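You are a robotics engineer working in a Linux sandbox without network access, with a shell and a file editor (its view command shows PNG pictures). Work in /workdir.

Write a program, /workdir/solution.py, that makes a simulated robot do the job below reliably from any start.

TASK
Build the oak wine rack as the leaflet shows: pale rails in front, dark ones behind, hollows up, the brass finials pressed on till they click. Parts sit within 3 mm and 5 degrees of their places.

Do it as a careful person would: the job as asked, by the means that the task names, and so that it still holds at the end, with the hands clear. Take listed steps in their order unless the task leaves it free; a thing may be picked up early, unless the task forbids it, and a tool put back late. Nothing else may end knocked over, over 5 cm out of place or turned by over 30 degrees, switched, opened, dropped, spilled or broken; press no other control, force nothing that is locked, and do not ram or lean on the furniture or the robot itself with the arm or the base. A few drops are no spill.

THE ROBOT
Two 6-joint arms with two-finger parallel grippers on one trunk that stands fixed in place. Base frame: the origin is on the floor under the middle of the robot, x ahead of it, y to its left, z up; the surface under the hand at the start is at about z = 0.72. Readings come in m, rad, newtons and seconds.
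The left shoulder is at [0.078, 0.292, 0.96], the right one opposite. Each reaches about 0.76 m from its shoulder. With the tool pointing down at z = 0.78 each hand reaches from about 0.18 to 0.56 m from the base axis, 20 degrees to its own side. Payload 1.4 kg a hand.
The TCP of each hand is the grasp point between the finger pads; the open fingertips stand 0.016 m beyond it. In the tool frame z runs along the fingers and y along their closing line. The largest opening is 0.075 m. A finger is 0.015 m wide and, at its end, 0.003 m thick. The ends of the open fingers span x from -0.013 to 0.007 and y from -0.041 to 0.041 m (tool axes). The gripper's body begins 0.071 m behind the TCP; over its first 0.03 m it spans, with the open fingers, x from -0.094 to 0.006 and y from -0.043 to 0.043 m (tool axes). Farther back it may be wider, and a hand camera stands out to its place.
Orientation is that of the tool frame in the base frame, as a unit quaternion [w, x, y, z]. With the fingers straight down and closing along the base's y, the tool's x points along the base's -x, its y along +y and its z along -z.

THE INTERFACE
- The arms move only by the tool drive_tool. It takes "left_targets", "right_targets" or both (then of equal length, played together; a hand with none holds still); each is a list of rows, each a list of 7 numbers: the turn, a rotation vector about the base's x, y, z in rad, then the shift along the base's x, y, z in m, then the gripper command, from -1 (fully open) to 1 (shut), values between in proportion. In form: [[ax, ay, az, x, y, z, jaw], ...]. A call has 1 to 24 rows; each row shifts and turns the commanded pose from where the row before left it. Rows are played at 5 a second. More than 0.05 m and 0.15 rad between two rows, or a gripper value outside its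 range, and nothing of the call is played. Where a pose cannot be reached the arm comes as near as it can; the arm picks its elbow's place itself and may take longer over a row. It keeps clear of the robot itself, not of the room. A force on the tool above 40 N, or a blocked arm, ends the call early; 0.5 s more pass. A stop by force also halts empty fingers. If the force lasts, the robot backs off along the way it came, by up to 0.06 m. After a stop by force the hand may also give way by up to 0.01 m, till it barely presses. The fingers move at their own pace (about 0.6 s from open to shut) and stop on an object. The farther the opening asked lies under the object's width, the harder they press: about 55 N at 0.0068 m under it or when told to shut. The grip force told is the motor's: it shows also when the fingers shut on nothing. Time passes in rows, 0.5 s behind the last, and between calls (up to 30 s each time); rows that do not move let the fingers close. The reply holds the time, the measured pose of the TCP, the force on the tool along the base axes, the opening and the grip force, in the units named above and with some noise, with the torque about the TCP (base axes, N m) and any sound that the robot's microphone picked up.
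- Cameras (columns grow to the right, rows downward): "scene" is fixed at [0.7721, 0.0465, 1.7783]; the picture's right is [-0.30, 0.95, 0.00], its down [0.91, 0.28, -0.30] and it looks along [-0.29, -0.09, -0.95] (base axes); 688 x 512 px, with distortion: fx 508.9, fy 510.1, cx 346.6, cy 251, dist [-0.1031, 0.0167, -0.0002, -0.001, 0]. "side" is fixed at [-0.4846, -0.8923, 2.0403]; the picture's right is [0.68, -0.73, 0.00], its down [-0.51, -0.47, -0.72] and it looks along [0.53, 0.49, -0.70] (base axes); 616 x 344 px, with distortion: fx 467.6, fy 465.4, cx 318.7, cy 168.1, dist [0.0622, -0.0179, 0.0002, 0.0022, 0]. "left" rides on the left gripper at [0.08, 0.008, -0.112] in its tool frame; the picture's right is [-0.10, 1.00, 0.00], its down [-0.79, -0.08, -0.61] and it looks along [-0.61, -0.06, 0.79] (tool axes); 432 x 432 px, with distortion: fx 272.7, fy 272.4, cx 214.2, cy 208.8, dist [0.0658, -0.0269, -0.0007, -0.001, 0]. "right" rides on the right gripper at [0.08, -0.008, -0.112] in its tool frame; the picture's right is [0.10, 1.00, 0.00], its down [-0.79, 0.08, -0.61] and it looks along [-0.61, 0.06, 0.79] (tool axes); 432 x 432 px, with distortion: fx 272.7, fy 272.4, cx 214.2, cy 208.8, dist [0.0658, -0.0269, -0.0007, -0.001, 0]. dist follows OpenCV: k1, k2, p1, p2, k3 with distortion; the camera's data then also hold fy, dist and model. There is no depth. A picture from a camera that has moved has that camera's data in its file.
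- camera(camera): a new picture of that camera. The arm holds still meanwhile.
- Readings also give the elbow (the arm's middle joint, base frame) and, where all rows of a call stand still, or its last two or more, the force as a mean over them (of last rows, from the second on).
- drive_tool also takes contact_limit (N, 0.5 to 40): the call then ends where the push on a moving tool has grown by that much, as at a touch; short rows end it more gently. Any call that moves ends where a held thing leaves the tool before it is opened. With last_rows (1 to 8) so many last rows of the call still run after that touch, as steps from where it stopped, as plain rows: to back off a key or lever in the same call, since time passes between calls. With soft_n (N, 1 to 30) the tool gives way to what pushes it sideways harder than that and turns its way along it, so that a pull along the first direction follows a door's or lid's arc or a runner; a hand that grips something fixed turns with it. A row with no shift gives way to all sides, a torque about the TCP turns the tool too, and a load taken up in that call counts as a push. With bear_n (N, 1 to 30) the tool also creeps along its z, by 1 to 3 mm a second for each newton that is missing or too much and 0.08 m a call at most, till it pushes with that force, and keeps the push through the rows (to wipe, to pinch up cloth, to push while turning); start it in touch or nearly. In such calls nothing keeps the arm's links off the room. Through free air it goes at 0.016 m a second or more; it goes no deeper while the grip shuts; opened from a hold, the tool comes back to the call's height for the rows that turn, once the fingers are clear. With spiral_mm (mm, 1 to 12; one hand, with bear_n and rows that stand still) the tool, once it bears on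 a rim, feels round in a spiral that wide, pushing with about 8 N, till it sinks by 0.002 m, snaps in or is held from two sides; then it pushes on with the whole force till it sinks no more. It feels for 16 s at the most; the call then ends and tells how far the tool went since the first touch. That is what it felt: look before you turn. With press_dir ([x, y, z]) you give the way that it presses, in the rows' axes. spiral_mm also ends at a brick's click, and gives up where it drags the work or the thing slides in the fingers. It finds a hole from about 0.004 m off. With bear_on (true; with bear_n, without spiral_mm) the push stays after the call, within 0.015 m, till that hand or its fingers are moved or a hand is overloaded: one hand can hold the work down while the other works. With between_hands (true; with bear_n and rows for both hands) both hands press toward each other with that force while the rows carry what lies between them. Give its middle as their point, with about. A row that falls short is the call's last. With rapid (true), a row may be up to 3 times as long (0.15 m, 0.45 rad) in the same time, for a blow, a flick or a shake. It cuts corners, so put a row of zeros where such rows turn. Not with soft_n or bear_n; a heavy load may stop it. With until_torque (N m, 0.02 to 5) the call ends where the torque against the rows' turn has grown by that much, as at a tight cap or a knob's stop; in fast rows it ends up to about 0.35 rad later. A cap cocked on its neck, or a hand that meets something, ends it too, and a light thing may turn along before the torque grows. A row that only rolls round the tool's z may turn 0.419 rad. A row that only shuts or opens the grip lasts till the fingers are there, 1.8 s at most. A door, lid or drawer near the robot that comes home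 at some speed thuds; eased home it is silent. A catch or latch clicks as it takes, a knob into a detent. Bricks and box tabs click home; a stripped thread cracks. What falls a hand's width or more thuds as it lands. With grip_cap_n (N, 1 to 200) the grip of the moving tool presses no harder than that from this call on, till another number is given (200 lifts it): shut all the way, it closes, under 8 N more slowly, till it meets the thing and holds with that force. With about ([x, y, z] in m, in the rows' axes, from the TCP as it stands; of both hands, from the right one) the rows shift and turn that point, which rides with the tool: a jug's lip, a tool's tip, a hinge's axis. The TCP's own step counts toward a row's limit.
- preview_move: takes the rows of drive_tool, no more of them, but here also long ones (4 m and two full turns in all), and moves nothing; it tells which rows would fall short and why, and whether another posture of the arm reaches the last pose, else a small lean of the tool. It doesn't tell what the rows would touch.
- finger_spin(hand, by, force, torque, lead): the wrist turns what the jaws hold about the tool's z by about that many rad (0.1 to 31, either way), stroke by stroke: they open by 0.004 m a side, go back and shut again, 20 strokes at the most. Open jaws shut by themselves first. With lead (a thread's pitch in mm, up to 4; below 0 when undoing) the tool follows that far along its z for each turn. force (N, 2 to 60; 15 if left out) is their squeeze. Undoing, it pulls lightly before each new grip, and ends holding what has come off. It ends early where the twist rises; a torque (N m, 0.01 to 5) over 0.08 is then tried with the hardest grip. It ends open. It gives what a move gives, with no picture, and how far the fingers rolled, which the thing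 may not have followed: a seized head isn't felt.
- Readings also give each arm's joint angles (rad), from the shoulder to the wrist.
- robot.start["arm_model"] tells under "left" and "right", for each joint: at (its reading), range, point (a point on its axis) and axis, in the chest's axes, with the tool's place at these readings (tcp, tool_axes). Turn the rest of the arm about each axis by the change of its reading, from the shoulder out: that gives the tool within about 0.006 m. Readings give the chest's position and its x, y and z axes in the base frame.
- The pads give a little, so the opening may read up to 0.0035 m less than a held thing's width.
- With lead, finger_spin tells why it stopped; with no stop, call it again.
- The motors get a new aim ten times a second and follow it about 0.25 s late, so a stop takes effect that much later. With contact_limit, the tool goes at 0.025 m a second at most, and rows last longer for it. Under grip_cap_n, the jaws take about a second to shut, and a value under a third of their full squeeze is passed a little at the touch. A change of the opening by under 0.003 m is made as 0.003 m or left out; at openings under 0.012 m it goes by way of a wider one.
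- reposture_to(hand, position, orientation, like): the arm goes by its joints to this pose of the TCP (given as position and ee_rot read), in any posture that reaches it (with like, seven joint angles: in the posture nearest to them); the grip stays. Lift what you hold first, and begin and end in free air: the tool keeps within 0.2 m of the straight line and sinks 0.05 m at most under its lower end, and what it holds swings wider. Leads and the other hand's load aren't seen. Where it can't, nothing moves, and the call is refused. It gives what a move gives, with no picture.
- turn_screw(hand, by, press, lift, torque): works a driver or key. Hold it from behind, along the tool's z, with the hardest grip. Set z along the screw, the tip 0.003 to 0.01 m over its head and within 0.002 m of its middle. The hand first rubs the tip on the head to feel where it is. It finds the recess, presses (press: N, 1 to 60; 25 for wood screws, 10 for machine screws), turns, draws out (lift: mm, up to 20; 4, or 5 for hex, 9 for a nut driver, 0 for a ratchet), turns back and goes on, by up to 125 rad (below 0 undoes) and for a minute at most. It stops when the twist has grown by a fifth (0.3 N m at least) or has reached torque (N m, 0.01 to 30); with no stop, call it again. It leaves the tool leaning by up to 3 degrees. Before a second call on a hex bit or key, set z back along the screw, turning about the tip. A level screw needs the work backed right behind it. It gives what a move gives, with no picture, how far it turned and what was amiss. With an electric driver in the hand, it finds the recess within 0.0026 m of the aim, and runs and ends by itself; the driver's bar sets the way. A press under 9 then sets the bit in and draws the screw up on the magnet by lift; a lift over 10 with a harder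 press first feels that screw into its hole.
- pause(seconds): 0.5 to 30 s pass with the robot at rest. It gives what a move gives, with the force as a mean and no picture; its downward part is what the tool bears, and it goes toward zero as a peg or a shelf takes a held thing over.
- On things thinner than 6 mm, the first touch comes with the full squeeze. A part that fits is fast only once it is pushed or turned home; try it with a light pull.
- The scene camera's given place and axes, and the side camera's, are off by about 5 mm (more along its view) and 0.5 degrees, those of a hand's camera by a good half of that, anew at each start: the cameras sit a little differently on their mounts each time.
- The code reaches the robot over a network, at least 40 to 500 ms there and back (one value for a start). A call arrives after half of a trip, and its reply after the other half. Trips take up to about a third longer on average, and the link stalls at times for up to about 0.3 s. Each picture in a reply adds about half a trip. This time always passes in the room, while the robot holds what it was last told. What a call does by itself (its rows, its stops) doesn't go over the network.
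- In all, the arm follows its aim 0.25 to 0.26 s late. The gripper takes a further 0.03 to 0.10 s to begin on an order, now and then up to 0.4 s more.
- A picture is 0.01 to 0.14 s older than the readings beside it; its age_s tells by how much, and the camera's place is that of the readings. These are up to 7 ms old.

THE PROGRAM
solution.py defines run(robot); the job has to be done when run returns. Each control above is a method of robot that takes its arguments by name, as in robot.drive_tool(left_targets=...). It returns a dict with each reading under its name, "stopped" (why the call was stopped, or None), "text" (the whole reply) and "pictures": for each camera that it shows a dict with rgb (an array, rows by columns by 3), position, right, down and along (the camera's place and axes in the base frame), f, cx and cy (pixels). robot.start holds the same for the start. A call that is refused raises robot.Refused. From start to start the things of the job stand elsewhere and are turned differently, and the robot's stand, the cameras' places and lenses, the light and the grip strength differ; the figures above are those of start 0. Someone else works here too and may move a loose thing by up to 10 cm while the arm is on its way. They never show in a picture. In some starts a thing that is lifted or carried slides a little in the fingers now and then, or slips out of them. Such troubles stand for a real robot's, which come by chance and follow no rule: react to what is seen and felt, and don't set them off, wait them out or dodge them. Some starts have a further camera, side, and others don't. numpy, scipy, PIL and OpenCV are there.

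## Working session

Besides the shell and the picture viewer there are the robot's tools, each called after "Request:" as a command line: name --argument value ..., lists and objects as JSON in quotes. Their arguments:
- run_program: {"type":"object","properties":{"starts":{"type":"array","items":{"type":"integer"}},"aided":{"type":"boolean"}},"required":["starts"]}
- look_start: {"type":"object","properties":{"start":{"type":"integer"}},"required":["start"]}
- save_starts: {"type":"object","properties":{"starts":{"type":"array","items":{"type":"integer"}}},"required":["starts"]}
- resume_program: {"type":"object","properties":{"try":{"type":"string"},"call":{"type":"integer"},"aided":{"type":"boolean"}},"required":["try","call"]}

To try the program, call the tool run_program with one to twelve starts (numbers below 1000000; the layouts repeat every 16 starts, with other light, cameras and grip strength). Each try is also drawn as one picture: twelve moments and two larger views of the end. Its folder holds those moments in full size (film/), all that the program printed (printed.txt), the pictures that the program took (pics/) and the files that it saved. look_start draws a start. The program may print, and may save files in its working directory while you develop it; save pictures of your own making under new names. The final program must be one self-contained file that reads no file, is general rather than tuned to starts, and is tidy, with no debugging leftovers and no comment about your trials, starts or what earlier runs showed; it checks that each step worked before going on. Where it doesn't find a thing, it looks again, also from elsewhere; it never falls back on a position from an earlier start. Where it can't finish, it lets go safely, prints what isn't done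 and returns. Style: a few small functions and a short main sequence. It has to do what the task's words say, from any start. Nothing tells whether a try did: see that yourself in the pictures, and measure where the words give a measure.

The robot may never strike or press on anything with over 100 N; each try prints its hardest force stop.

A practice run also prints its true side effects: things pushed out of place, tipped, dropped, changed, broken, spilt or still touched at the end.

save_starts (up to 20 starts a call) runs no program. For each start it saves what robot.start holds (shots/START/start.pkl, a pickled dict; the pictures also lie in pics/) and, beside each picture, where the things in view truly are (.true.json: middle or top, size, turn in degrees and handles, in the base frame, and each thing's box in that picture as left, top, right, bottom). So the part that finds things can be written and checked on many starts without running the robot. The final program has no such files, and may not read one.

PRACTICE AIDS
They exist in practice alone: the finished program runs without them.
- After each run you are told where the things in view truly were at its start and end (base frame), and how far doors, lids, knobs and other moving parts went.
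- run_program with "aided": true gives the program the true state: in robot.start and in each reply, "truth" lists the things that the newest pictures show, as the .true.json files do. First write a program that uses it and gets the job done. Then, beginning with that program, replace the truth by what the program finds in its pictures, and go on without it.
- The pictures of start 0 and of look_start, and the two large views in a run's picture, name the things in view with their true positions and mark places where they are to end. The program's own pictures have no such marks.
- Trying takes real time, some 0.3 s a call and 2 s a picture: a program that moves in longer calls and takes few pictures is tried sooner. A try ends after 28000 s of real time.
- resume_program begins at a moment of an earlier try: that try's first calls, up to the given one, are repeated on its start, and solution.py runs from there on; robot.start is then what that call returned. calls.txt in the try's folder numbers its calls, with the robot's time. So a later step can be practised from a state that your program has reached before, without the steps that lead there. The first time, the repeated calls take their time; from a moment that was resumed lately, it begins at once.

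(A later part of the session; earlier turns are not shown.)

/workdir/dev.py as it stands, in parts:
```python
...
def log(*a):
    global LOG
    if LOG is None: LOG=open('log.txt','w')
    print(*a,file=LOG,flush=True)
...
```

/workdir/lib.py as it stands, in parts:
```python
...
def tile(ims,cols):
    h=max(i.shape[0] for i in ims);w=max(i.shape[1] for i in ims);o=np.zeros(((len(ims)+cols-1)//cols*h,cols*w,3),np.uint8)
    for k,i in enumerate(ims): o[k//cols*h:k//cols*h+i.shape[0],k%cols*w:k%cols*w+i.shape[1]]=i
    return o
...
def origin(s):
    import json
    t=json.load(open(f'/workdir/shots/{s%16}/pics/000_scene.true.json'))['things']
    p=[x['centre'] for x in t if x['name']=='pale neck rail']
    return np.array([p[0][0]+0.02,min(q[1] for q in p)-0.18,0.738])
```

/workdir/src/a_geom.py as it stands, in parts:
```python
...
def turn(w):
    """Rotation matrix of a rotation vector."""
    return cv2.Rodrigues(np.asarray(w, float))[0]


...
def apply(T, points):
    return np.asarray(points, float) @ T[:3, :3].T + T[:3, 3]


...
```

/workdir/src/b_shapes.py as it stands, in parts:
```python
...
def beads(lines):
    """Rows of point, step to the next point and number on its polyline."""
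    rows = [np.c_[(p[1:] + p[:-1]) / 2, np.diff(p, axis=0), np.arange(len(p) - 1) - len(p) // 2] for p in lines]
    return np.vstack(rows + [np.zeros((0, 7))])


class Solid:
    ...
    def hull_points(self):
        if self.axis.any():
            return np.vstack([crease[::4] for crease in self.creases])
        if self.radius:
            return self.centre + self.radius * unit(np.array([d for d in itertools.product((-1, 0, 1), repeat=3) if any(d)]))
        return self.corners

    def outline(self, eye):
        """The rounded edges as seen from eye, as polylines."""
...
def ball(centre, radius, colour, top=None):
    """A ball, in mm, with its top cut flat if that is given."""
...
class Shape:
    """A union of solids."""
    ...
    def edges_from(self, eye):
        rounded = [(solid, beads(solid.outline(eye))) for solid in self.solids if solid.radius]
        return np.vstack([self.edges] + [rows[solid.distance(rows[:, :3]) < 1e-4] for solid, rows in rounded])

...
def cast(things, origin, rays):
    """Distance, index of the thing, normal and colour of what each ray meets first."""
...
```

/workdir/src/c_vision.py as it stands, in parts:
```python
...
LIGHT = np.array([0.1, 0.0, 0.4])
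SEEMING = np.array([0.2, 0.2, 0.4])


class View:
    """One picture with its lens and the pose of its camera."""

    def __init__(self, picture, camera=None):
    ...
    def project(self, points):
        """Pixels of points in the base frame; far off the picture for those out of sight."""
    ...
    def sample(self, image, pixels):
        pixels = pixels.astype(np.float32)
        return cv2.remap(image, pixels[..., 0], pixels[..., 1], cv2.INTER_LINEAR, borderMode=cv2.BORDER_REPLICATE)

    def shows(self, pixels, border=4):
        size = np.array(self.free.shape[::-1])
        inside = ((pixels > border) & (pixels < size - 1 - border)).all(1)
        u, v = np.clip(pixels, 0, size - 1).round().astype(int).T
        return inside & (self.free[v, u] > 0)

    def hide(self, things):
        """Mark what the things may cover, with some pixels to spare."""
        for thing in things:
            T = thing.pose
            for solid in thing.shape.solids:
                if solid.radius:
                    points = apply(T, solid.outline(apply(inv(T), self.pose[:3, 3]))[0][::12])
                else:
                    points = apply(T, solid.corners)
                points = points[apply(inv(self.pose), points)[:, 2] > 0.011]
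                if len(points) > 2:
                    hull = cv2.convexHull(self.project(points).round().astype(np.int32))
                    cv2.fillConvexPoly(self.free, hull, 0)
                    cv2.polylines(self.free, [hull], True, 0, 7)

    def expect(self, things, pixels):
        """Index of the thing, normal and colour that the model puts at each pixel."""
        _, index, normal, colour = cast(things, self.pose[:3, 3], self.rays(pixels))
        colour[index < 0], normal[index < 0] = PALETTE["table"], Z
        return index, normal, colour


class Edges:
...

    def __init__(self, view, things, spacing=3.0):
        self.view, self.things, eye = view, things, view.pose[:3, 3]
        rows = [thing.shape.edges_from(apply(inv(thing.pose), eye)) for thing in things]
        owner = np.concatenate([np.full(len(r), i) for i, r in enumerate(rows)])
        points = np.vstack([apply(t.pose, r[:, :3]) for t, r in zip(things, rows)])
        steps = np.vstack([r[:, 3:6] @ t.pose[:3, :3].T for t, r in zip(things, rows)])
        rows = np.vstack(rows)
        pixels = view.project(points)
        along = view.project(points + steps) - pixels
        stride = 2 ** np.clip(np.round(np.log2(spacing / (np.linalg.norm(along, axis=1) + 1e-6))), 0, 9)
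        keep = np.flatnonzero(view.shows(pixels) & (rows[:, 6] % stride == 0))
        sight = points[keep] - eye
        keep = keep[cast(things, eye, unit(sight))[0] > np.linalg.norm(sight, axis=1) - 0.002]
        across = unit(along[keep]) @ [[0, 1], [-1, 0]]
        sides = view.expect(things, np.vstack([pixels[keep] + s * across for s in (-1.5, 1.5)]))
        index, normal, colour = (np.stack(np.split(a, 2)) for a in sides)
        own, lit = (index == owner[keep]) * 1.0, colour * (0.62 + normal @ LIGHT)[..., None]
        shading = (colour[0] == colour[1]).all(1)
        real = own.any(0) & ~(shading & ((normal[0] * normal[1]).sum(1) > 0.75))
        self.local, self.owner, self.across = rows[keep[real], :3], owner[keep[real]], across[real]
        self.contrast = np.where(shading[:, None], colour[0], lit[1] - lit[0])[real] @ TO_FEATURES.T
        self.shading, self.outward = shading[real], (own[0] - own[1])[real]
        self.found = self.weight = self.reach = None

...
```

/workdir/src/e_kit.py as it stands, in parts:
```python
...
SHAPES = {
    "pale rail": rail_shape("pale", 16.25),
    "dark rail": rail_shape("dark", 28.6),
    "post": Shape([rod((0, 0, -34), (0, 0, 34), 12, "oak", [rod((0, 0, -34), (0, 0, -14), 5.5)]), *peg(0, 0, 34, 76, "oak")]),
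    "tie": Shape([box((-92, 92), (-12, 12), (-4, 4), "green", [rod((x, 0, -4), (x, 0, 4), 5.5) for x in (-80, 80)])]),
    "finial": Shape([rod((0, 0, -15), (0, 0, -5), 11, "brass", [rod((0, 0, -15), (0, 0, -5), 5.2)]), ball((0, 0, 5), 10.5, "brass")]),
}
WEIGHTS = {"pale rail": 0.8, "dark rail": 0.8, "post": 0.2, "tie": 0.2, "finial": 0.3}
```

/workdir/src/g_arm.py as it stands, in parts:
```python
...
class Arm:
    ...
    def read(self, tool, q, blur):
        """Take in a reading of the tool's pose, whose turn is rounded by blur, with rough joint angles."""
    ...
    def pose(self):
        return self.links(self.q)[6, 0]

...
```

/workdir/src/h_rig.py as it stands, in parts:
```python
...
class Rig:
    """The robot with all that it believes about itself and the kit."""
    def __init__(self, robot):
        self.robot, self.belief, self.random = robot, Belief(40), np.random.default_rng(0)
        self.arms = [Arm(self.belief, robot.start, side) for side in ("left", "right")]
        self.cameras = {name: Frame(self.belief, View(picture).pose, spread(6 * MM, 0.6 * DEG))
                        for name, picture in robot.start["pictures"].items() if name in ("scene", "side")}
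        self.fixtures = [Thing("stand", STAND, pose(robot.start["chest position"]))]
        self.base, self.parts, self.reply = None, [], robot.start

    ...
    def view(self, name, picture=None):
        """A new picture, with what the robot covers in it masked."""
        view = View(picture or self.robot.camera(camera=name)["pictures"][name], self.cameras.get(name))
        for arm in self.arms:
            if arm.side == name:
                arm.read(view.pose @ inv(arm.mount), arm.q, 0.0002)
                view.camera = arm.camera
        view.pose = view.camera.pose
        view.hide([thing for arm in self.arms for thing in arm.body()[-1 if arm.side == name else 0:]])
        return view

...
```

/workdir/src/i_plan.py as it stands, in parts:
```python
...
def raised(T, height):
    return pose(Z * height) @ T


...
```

View /workdir/v/all_a.jpg

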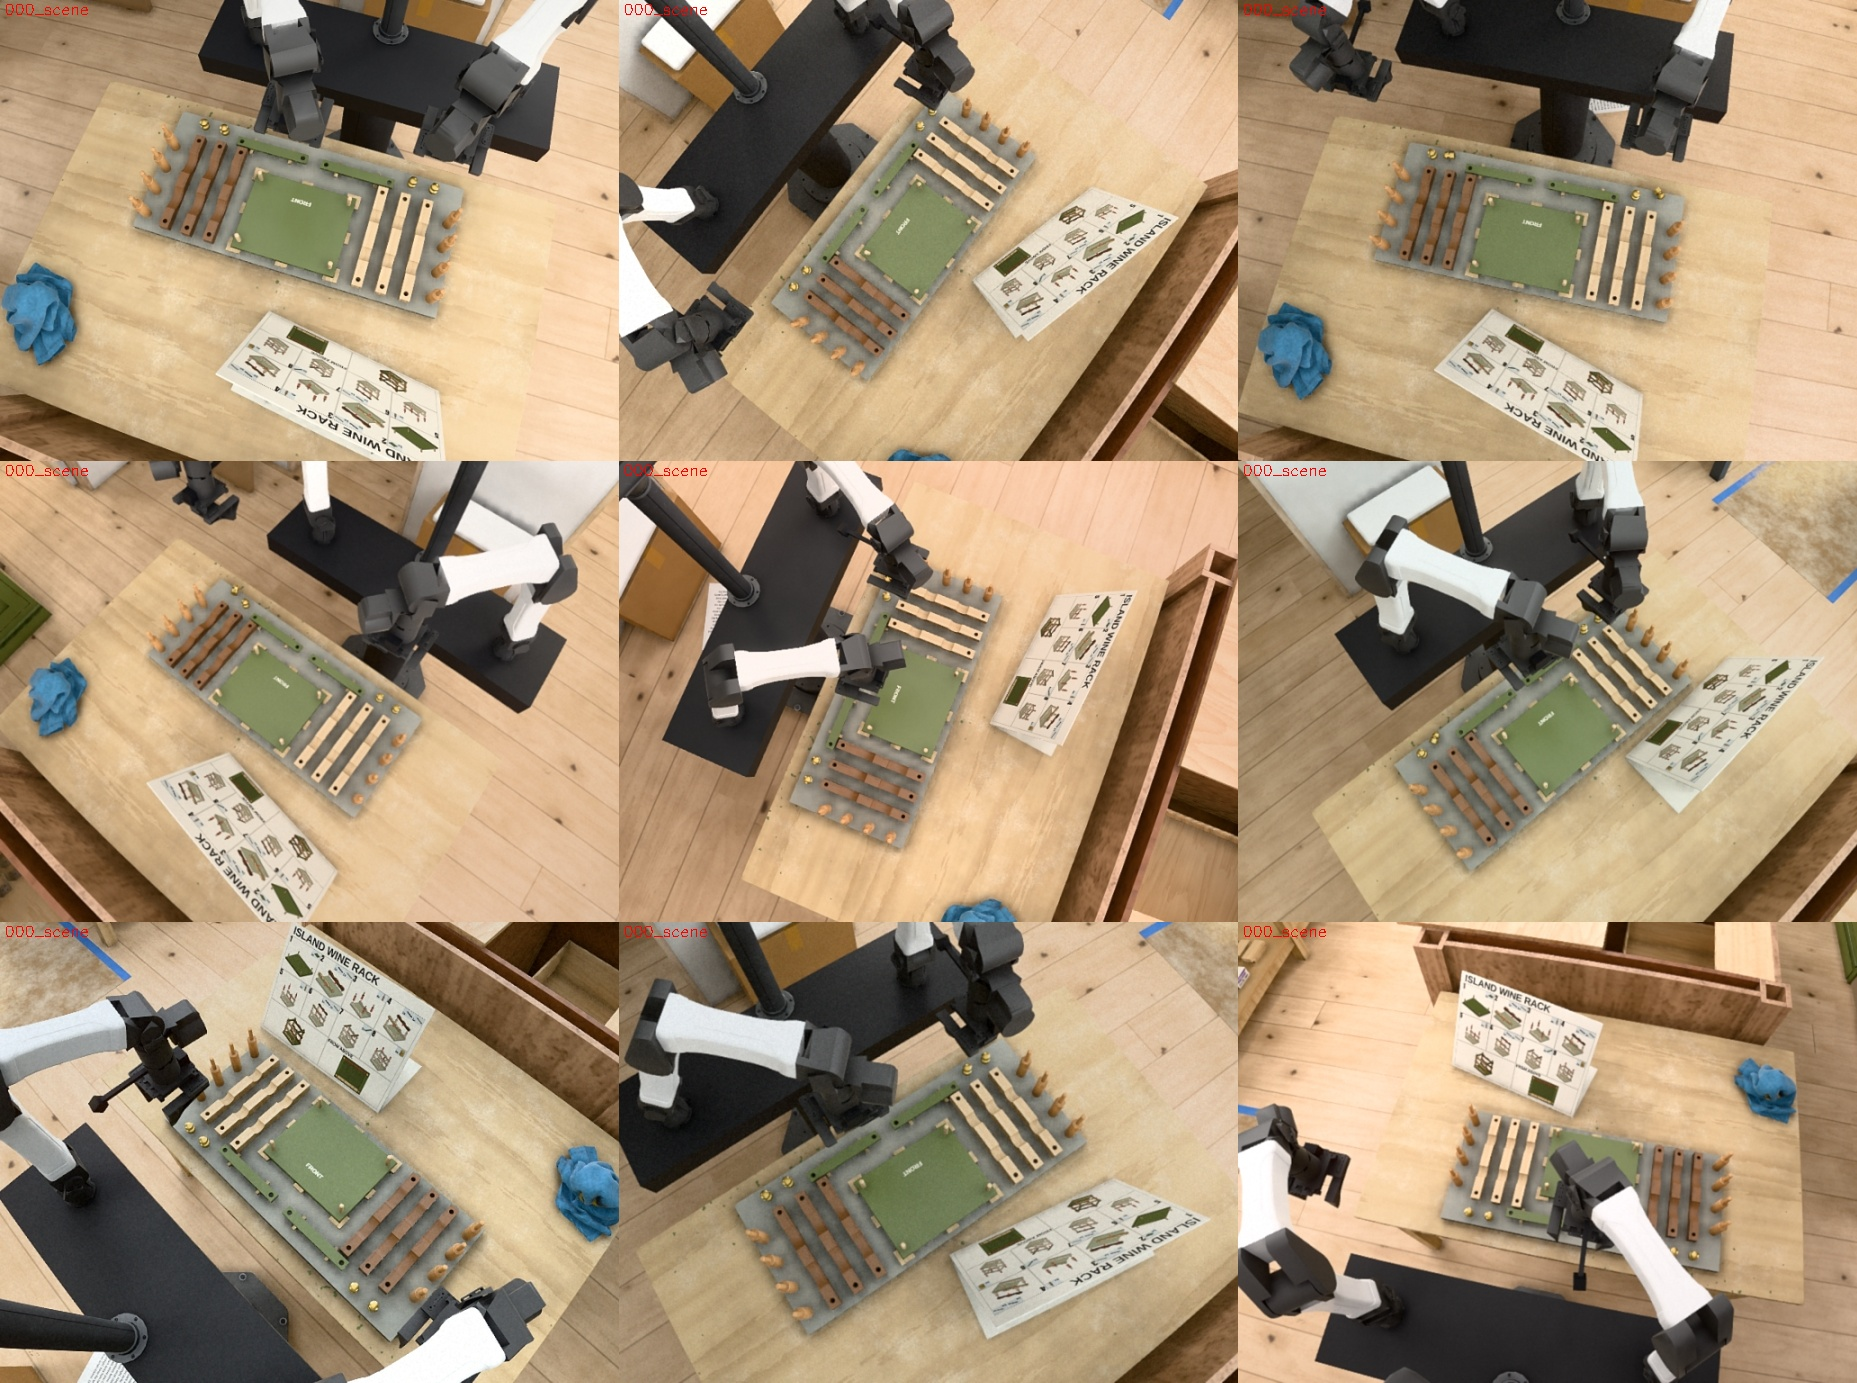

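View /workdir/v/all_b.jpg

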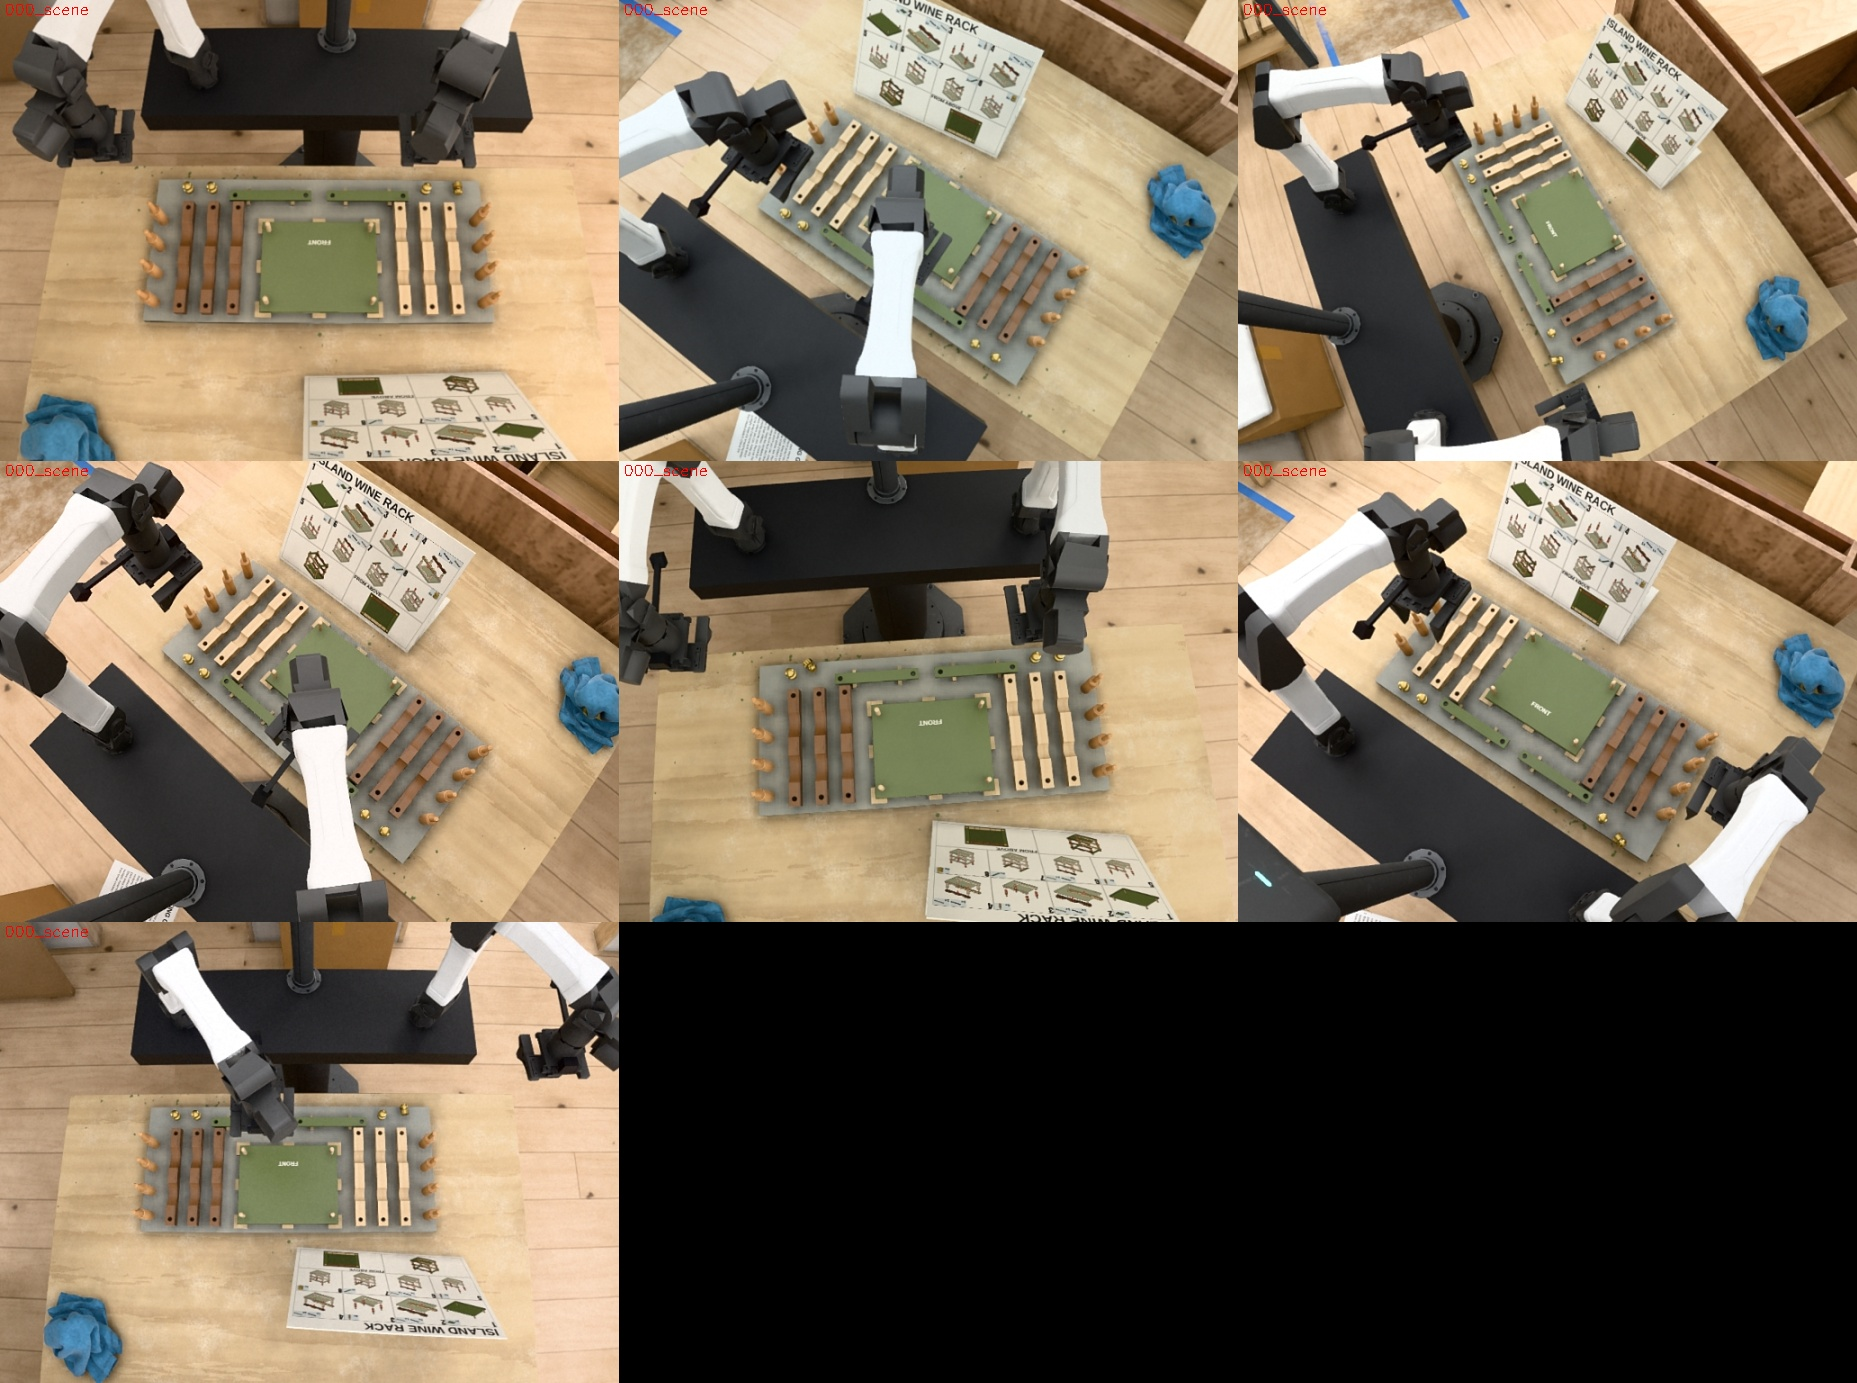

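View /workdir/runs/011_start30/film.png

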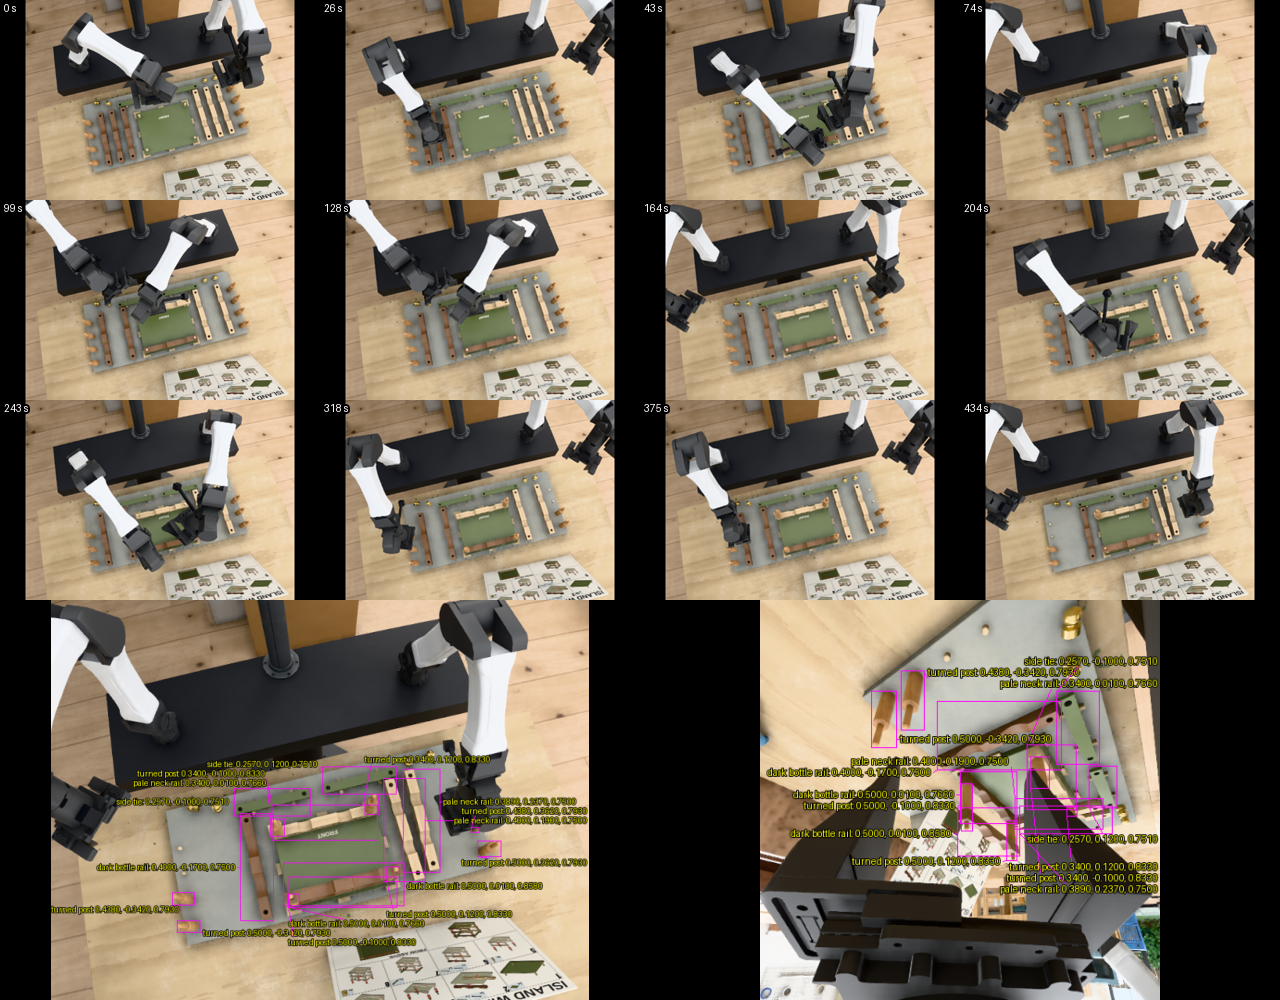

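```bash
cd /workdir && python - <<'E'
import re
p='src/e_kit.py';s=open(p).read()
s=s.replace('''    "finial": Shape([rod((0, 0, -15), (0, 0, -5), 11, "brass", [rod((0, 0, -15), (0, 0, -5), 5.2)]), ball((0, 0, 5), 10.5, "brass")]),
}''','''    "finial": Shape([rod((0, 0, -15), (0, 0, -4.5), 11, "brass", [rod((0, 0, -15), (0, 0, -5), 5.3)]),
                     rod((0, 0, -4.5), (0, 0, 0.5), 6.5, "brass"), ball((0, 0, 5.5), 10.5, "brass", top=13.3)]),
}
COUNTS = {"dark rail": 3, "pale rail": 3, "post": 8, "tie": 2, "finial": 4}''')
open(p,'w').write(s)
p='src/c_vision.py';s=open(p).read()
old=s[s.index('    def hide(self, things):'):s.index('    def expect(self')]
new='''    def blot(self, image, things, colour=None):
        """Zero what the things, or their solids of one colour, may cover, with some pixels to spare."""
        for thing in things:
            T = thing.pose
            for solid in (solid for solid in thing.shape.solids if colour in (None, solid.colour)):
                is_ball = solid.radius and not solid.axis.any()
                points = apply(T, solid.outline(apply(inv(T), self.pose[:3, 3]))[0][::12] if is_ball else solid.hull_points())
                points = points[apply(inv(self.pose), points)[:, 2] > 0.011]
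                if len(points) > 2:
                    hull = cv2.convexHull(self.project(points).round().astype(np.int32))
                    cv2.fillConvexPoly(image, hull, 0)
                    cv2.polylines(image, [hull], True, 0, 7)
        return image

    def likeness(self, colour):
        """How much each pixel looks like a colour."""
        tint = np.log(self.rgb + np.float32(12)) @ TO_TINT.T
        return np.exp(-0.5 * (((tint - TINTS[colour][0]) / TINTS[colour][1]) ** 2).sum(-1)).astype(np.float32) * self.free

'''
s=s.replace(old,new)
s=s.replace('''SEEMING = np.array([0.2, 0.2, 0.4])
''','''SEEMING = np.array([0.2, 0.2, 0.4])
TO_TINT = np.array([[1 / 3, 1 / 3, 1 / 3], [1, -1, 0], [0, 1, -1]], np.float32)
TINTS = {"green": [(4.85, -0.08, 0.37), (0.5, 0.06, 0.15)], "pale": [(5.3, 0.14, 0.23), (0.3, 0.06, 0.08)],
         "dark": [(4.65, 0.29, 0.33), (0.5, 0.08, 0.14)], "oak": [(4.7, 0.33, 0.56), (0.5, 0.08, 0.2)],
         "brass": [(4.9, 0.15, 0.58), (0.7, 0.07, 0.22)]}
''')
s=s.replace('''    def __init__(self, view, things, spacing=3.0):
        self.view, self.things, eye = view, things, view.pose[:3, 3]
        rows = [thing.shape.edges_from(apply(inv(thing.pose), eye)) for thing in things]''','''    def __init__(self, view, things, spacing=3.0, only=None):
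        self.view, self.things, eye = view, things, view.pose[:3, 3]
        rows = [thing.shape.edges_from(apply(inv(thing.pose), eye)) if only in (None, thing) else beads([]) for thing in things]''')
open(p,'w').write(s)
p='src/h_rig.py';s=open(p).read()
s=s.replace('view.hide([thing for arm','view.blot(view.free, [thing for arm')
open(p,'w').write(s)
E
cat > src/h_search.py <<'E'
# ---------------------------------------------------------------- finding things

CELL = 3 * MM
CELLS = np.stack(np.meshgrid(np.arange(0.1, 0.9, CELL), np.arange(-0.7, 0.7, CELL), indexing="ij"), -1)
RESTS = {"pale rail": (0, 90, 180), "dark rail": (0, 90, 180), "post": (0, 90), "tie": (0,), "finial": (0, 90)}


def spine(shape, pitch):
    """Points along the middle of a shape."""
    low, high = shape.bounds[0], shape.bounds[-1]
    half = np.eye(3)[np.argmax(high - low)] * ((high - low).max() / 2 - 0.007)
    return (low + high) / 2 + np.linspace(-half, half, int(2 * half.max() / pitch) + 2)


def scan(view, likeness, points, yaws, level, width):
    """Scores and poses at which the points, turned by some yaw, best lie on patches of that width."""
    @functools.lru_cache(None)
    def layer(height):
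        pixels = view.project(np.c_[CELLS.reshape(-1, 2), np.full(CELLS.size // 2, level + height)])
        image = view.sample(likeness, pixels.reshape(CELLS.shape)) * view.shows(pixels, 0).reshape(CELLS.shape[:2])
        return cv2.GaussianBlur(image, (0, 0), 1.7) - cv2.GaussianBlur(image, (0, 0), width / CELL)

    scores = np.array([sum(np.roll(layer(round(z, 3)), (-round(x / CELL), -round(y / CELL)), (0, 1))
                           for x, y, z in points @ turn(Z * yaw).T) for yaw in yaws]) / len(points)
    best = scores.max(0)
    peaks = np.argwhere((best >= cv2.dilate(best, np.ones((11, 11)))) & (best > 0.08))
    found = [(best[i, j], pose([*CELLS[i, j], level], turn(Z * yaws[scores[:, i, j].argmax()]))) for i, j in peaks]
    return sorted(found, key=lambda peak: -peak[0])


def guesses(rig, view, kind):
    """Likely poses for a part of this kind among what the known things leave unexplained."""
    shape, eye, level = SHAPES[kind], view.pose[:3, 3], rig.base.pose[2, 3]
    colour, found = shape.solids[0].colour, []
    likeness = view.blot(view.blot(view.likeness(colour), rig.parts), [rig.base], colour)
    for rest in RESTS[kind]:
        lying = pose(R=turn(X * rest * DEG))
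        lying = raised(lying, -apply(lying, shape.bounds)[:, 2].min())
        points = apply(lying, spine(shape, 0.022))
        yaws = np.arange(0, np.pi, CELL / (np.abs(points[:, :2]).max() + 0.001))
        for score, T in scan(view, likeness, points, yaws, level, 0.02)[:2 * COUNTS[kind]]:
            above = apply(T @ lying, spine(shape, 0.003)) + Z
            floor = max(p[2] - cast([rig.base] + rig.fixtures[1:2], p, -Z[None])[0][0] for p in above)
            T[:3, 3] += (eye - T[:3, 3]) * (max(floor, level - 0.018) - level) / (eye[2] - level)
            found.append((score, rest, T @ lying))
    return sorted(found, key=lambda guess: -guess[0])
E
cat > t20.py <<'E'
import os;os.environ['OMP_NUM_THREADS']='1'
from dev import *
class R: pass
def load(s):
    r=R();r.start=pickle.load(open(f'shots/{s}/start.pkl','rb'));return r
ims=[]
for s in map(int,sys.argv[1:]):
    r=load(s);rig=Rig(r);B=rig.belief;O=origin(s);t0=time.time()
    v=rig.view('scene',r.start['pictures']['scene'])
    pts=np.array([(x,y,16) for x in np.linspace(-92,92,5) for y in np.linspace(-117,117,7)])*MM
    pk=scan(v,v.likeness('green'),pts,np.arange(-60,61,3)*DEG,0.738,0.15)
    print(s,[(round(float(a),2),(gap(T,pose(O))[[0,1,5]]*[1e3,1e3,57]).round().tolist()) for a,T in pk[:3]],'%.1fs'%(time.time()-t0))
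    ims+=[v.rgb[...,::-1]]+[cv2.cvtColor((v.likeness(c)*255).astype(np.uint8),cv2.COLOR_GRAY2BGR) for c in TINTS]
cv2.imwrite('v/a.jpg',cv2.resize(tile(ims[:12],3),None,fx=.8,fy=.8))
E
python t20.py 0 5 1 2 3 4 6 7 8 9 10 11 12 13 14 15
```

```text
0 [(0.59, [-7.0, -4.0, 0.0]), (0.48, [38.0, -4.0, 0.0]), (0.46, [-73.0, -4.0, 0.0])] 0.2s
5 [(0.55, [14.0, -2.0, 0.0]), (0.45, [59.0, -2.0, 0.0]), (0.44, [-43.0, -2.0, 0.0])] 0.1s
1 [(0.54, [15.0, -3.0, 0.0]), (0.46, [-54.0, -3.0, 0.0]), (0.3, [-99.0, -3.0, 0.0])] 0.1s
2 [(0.58, [-5.0, 1.0, 0.0]), (0.47, [40.0, 1.0, 0.0]), (0.47, [-74.0, 1.0, 0.0])] 0.1s
3 [(0.55, [0.0, 4.0, 0.0]), (0.49, [0.0, -26.0, 0.0]), (0.48, [3.0, 37.0, -3.0])] 0.1s
4 [(0.35, [-16.0, -10.0, 0.0]), (0.33, [29.0, -10.0, 0.0]), (0.32, [-22.0, -43.0, 6.0])] 0.1s
6 [(0.47, [3.0, -2.0, 0.0]), (0.41, [3.0, 31.0, 0.0]), (0.4, [3.0, -38.0, 0.0])] 0.1s
7 [(0.52, [-4.0, -16.0, 0.0]), (0.45, [-4.0, -52.0, 0.0]), (0.45, [-4.0, 17.0, 0.0])] 0.1s
8 [(0.16, [0.0, 14.0, 3.0]), (0.16, [48.0, 14.0, 0.0]), (0.16, [93.0, 14.0, 0.0])] 0.1s
9 [(0.44, [-4.0, 3.0, 0.0]), (0.36, [41.0, 3.0, 0.0]), (0.35, [-70.0, 6.0, 0.0])] 0.1s
10 [(0.17, [8.0, -28.0, -3.0]), (0.17, [11.0, 11.0, -3.0]), (0.16, [-1.0, -55.0, -39.0])] 0.1s
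11 [(0.56, [1.0, -11.0, 0.0]), (0.49, [1.0, -44.0, 0.0]), (0.49, [1.0, 19.0, 0.0])] 0.1s
12 [(0.25, [2.0, -1.0, -3.0]), (0.24, [53.0, -1.0, 0.0]), (0.23, [95.0, -7.0, -6.0])] 0.1s
13 [(0.58, [3.0, -7.0, 0.0]), (0.47, [48.0, -7.0, 0.0]), (0.47, [-66.0, -7.0, 0.0])] 0.1s
14 [(0.58, [1.0, 10.0, 0.0]), (0.47, [-41.0, 10.0, 0.0]), (0.44, [-65.0, 10.0, 0.0])] 0.1s
15 [(0.53, [-16.0, 3.0, 0.0]), (0.48, [29.0, 3.0, 0.0]), (0.41, [-82.0, 3.0, 0.0])] 0.1s
```

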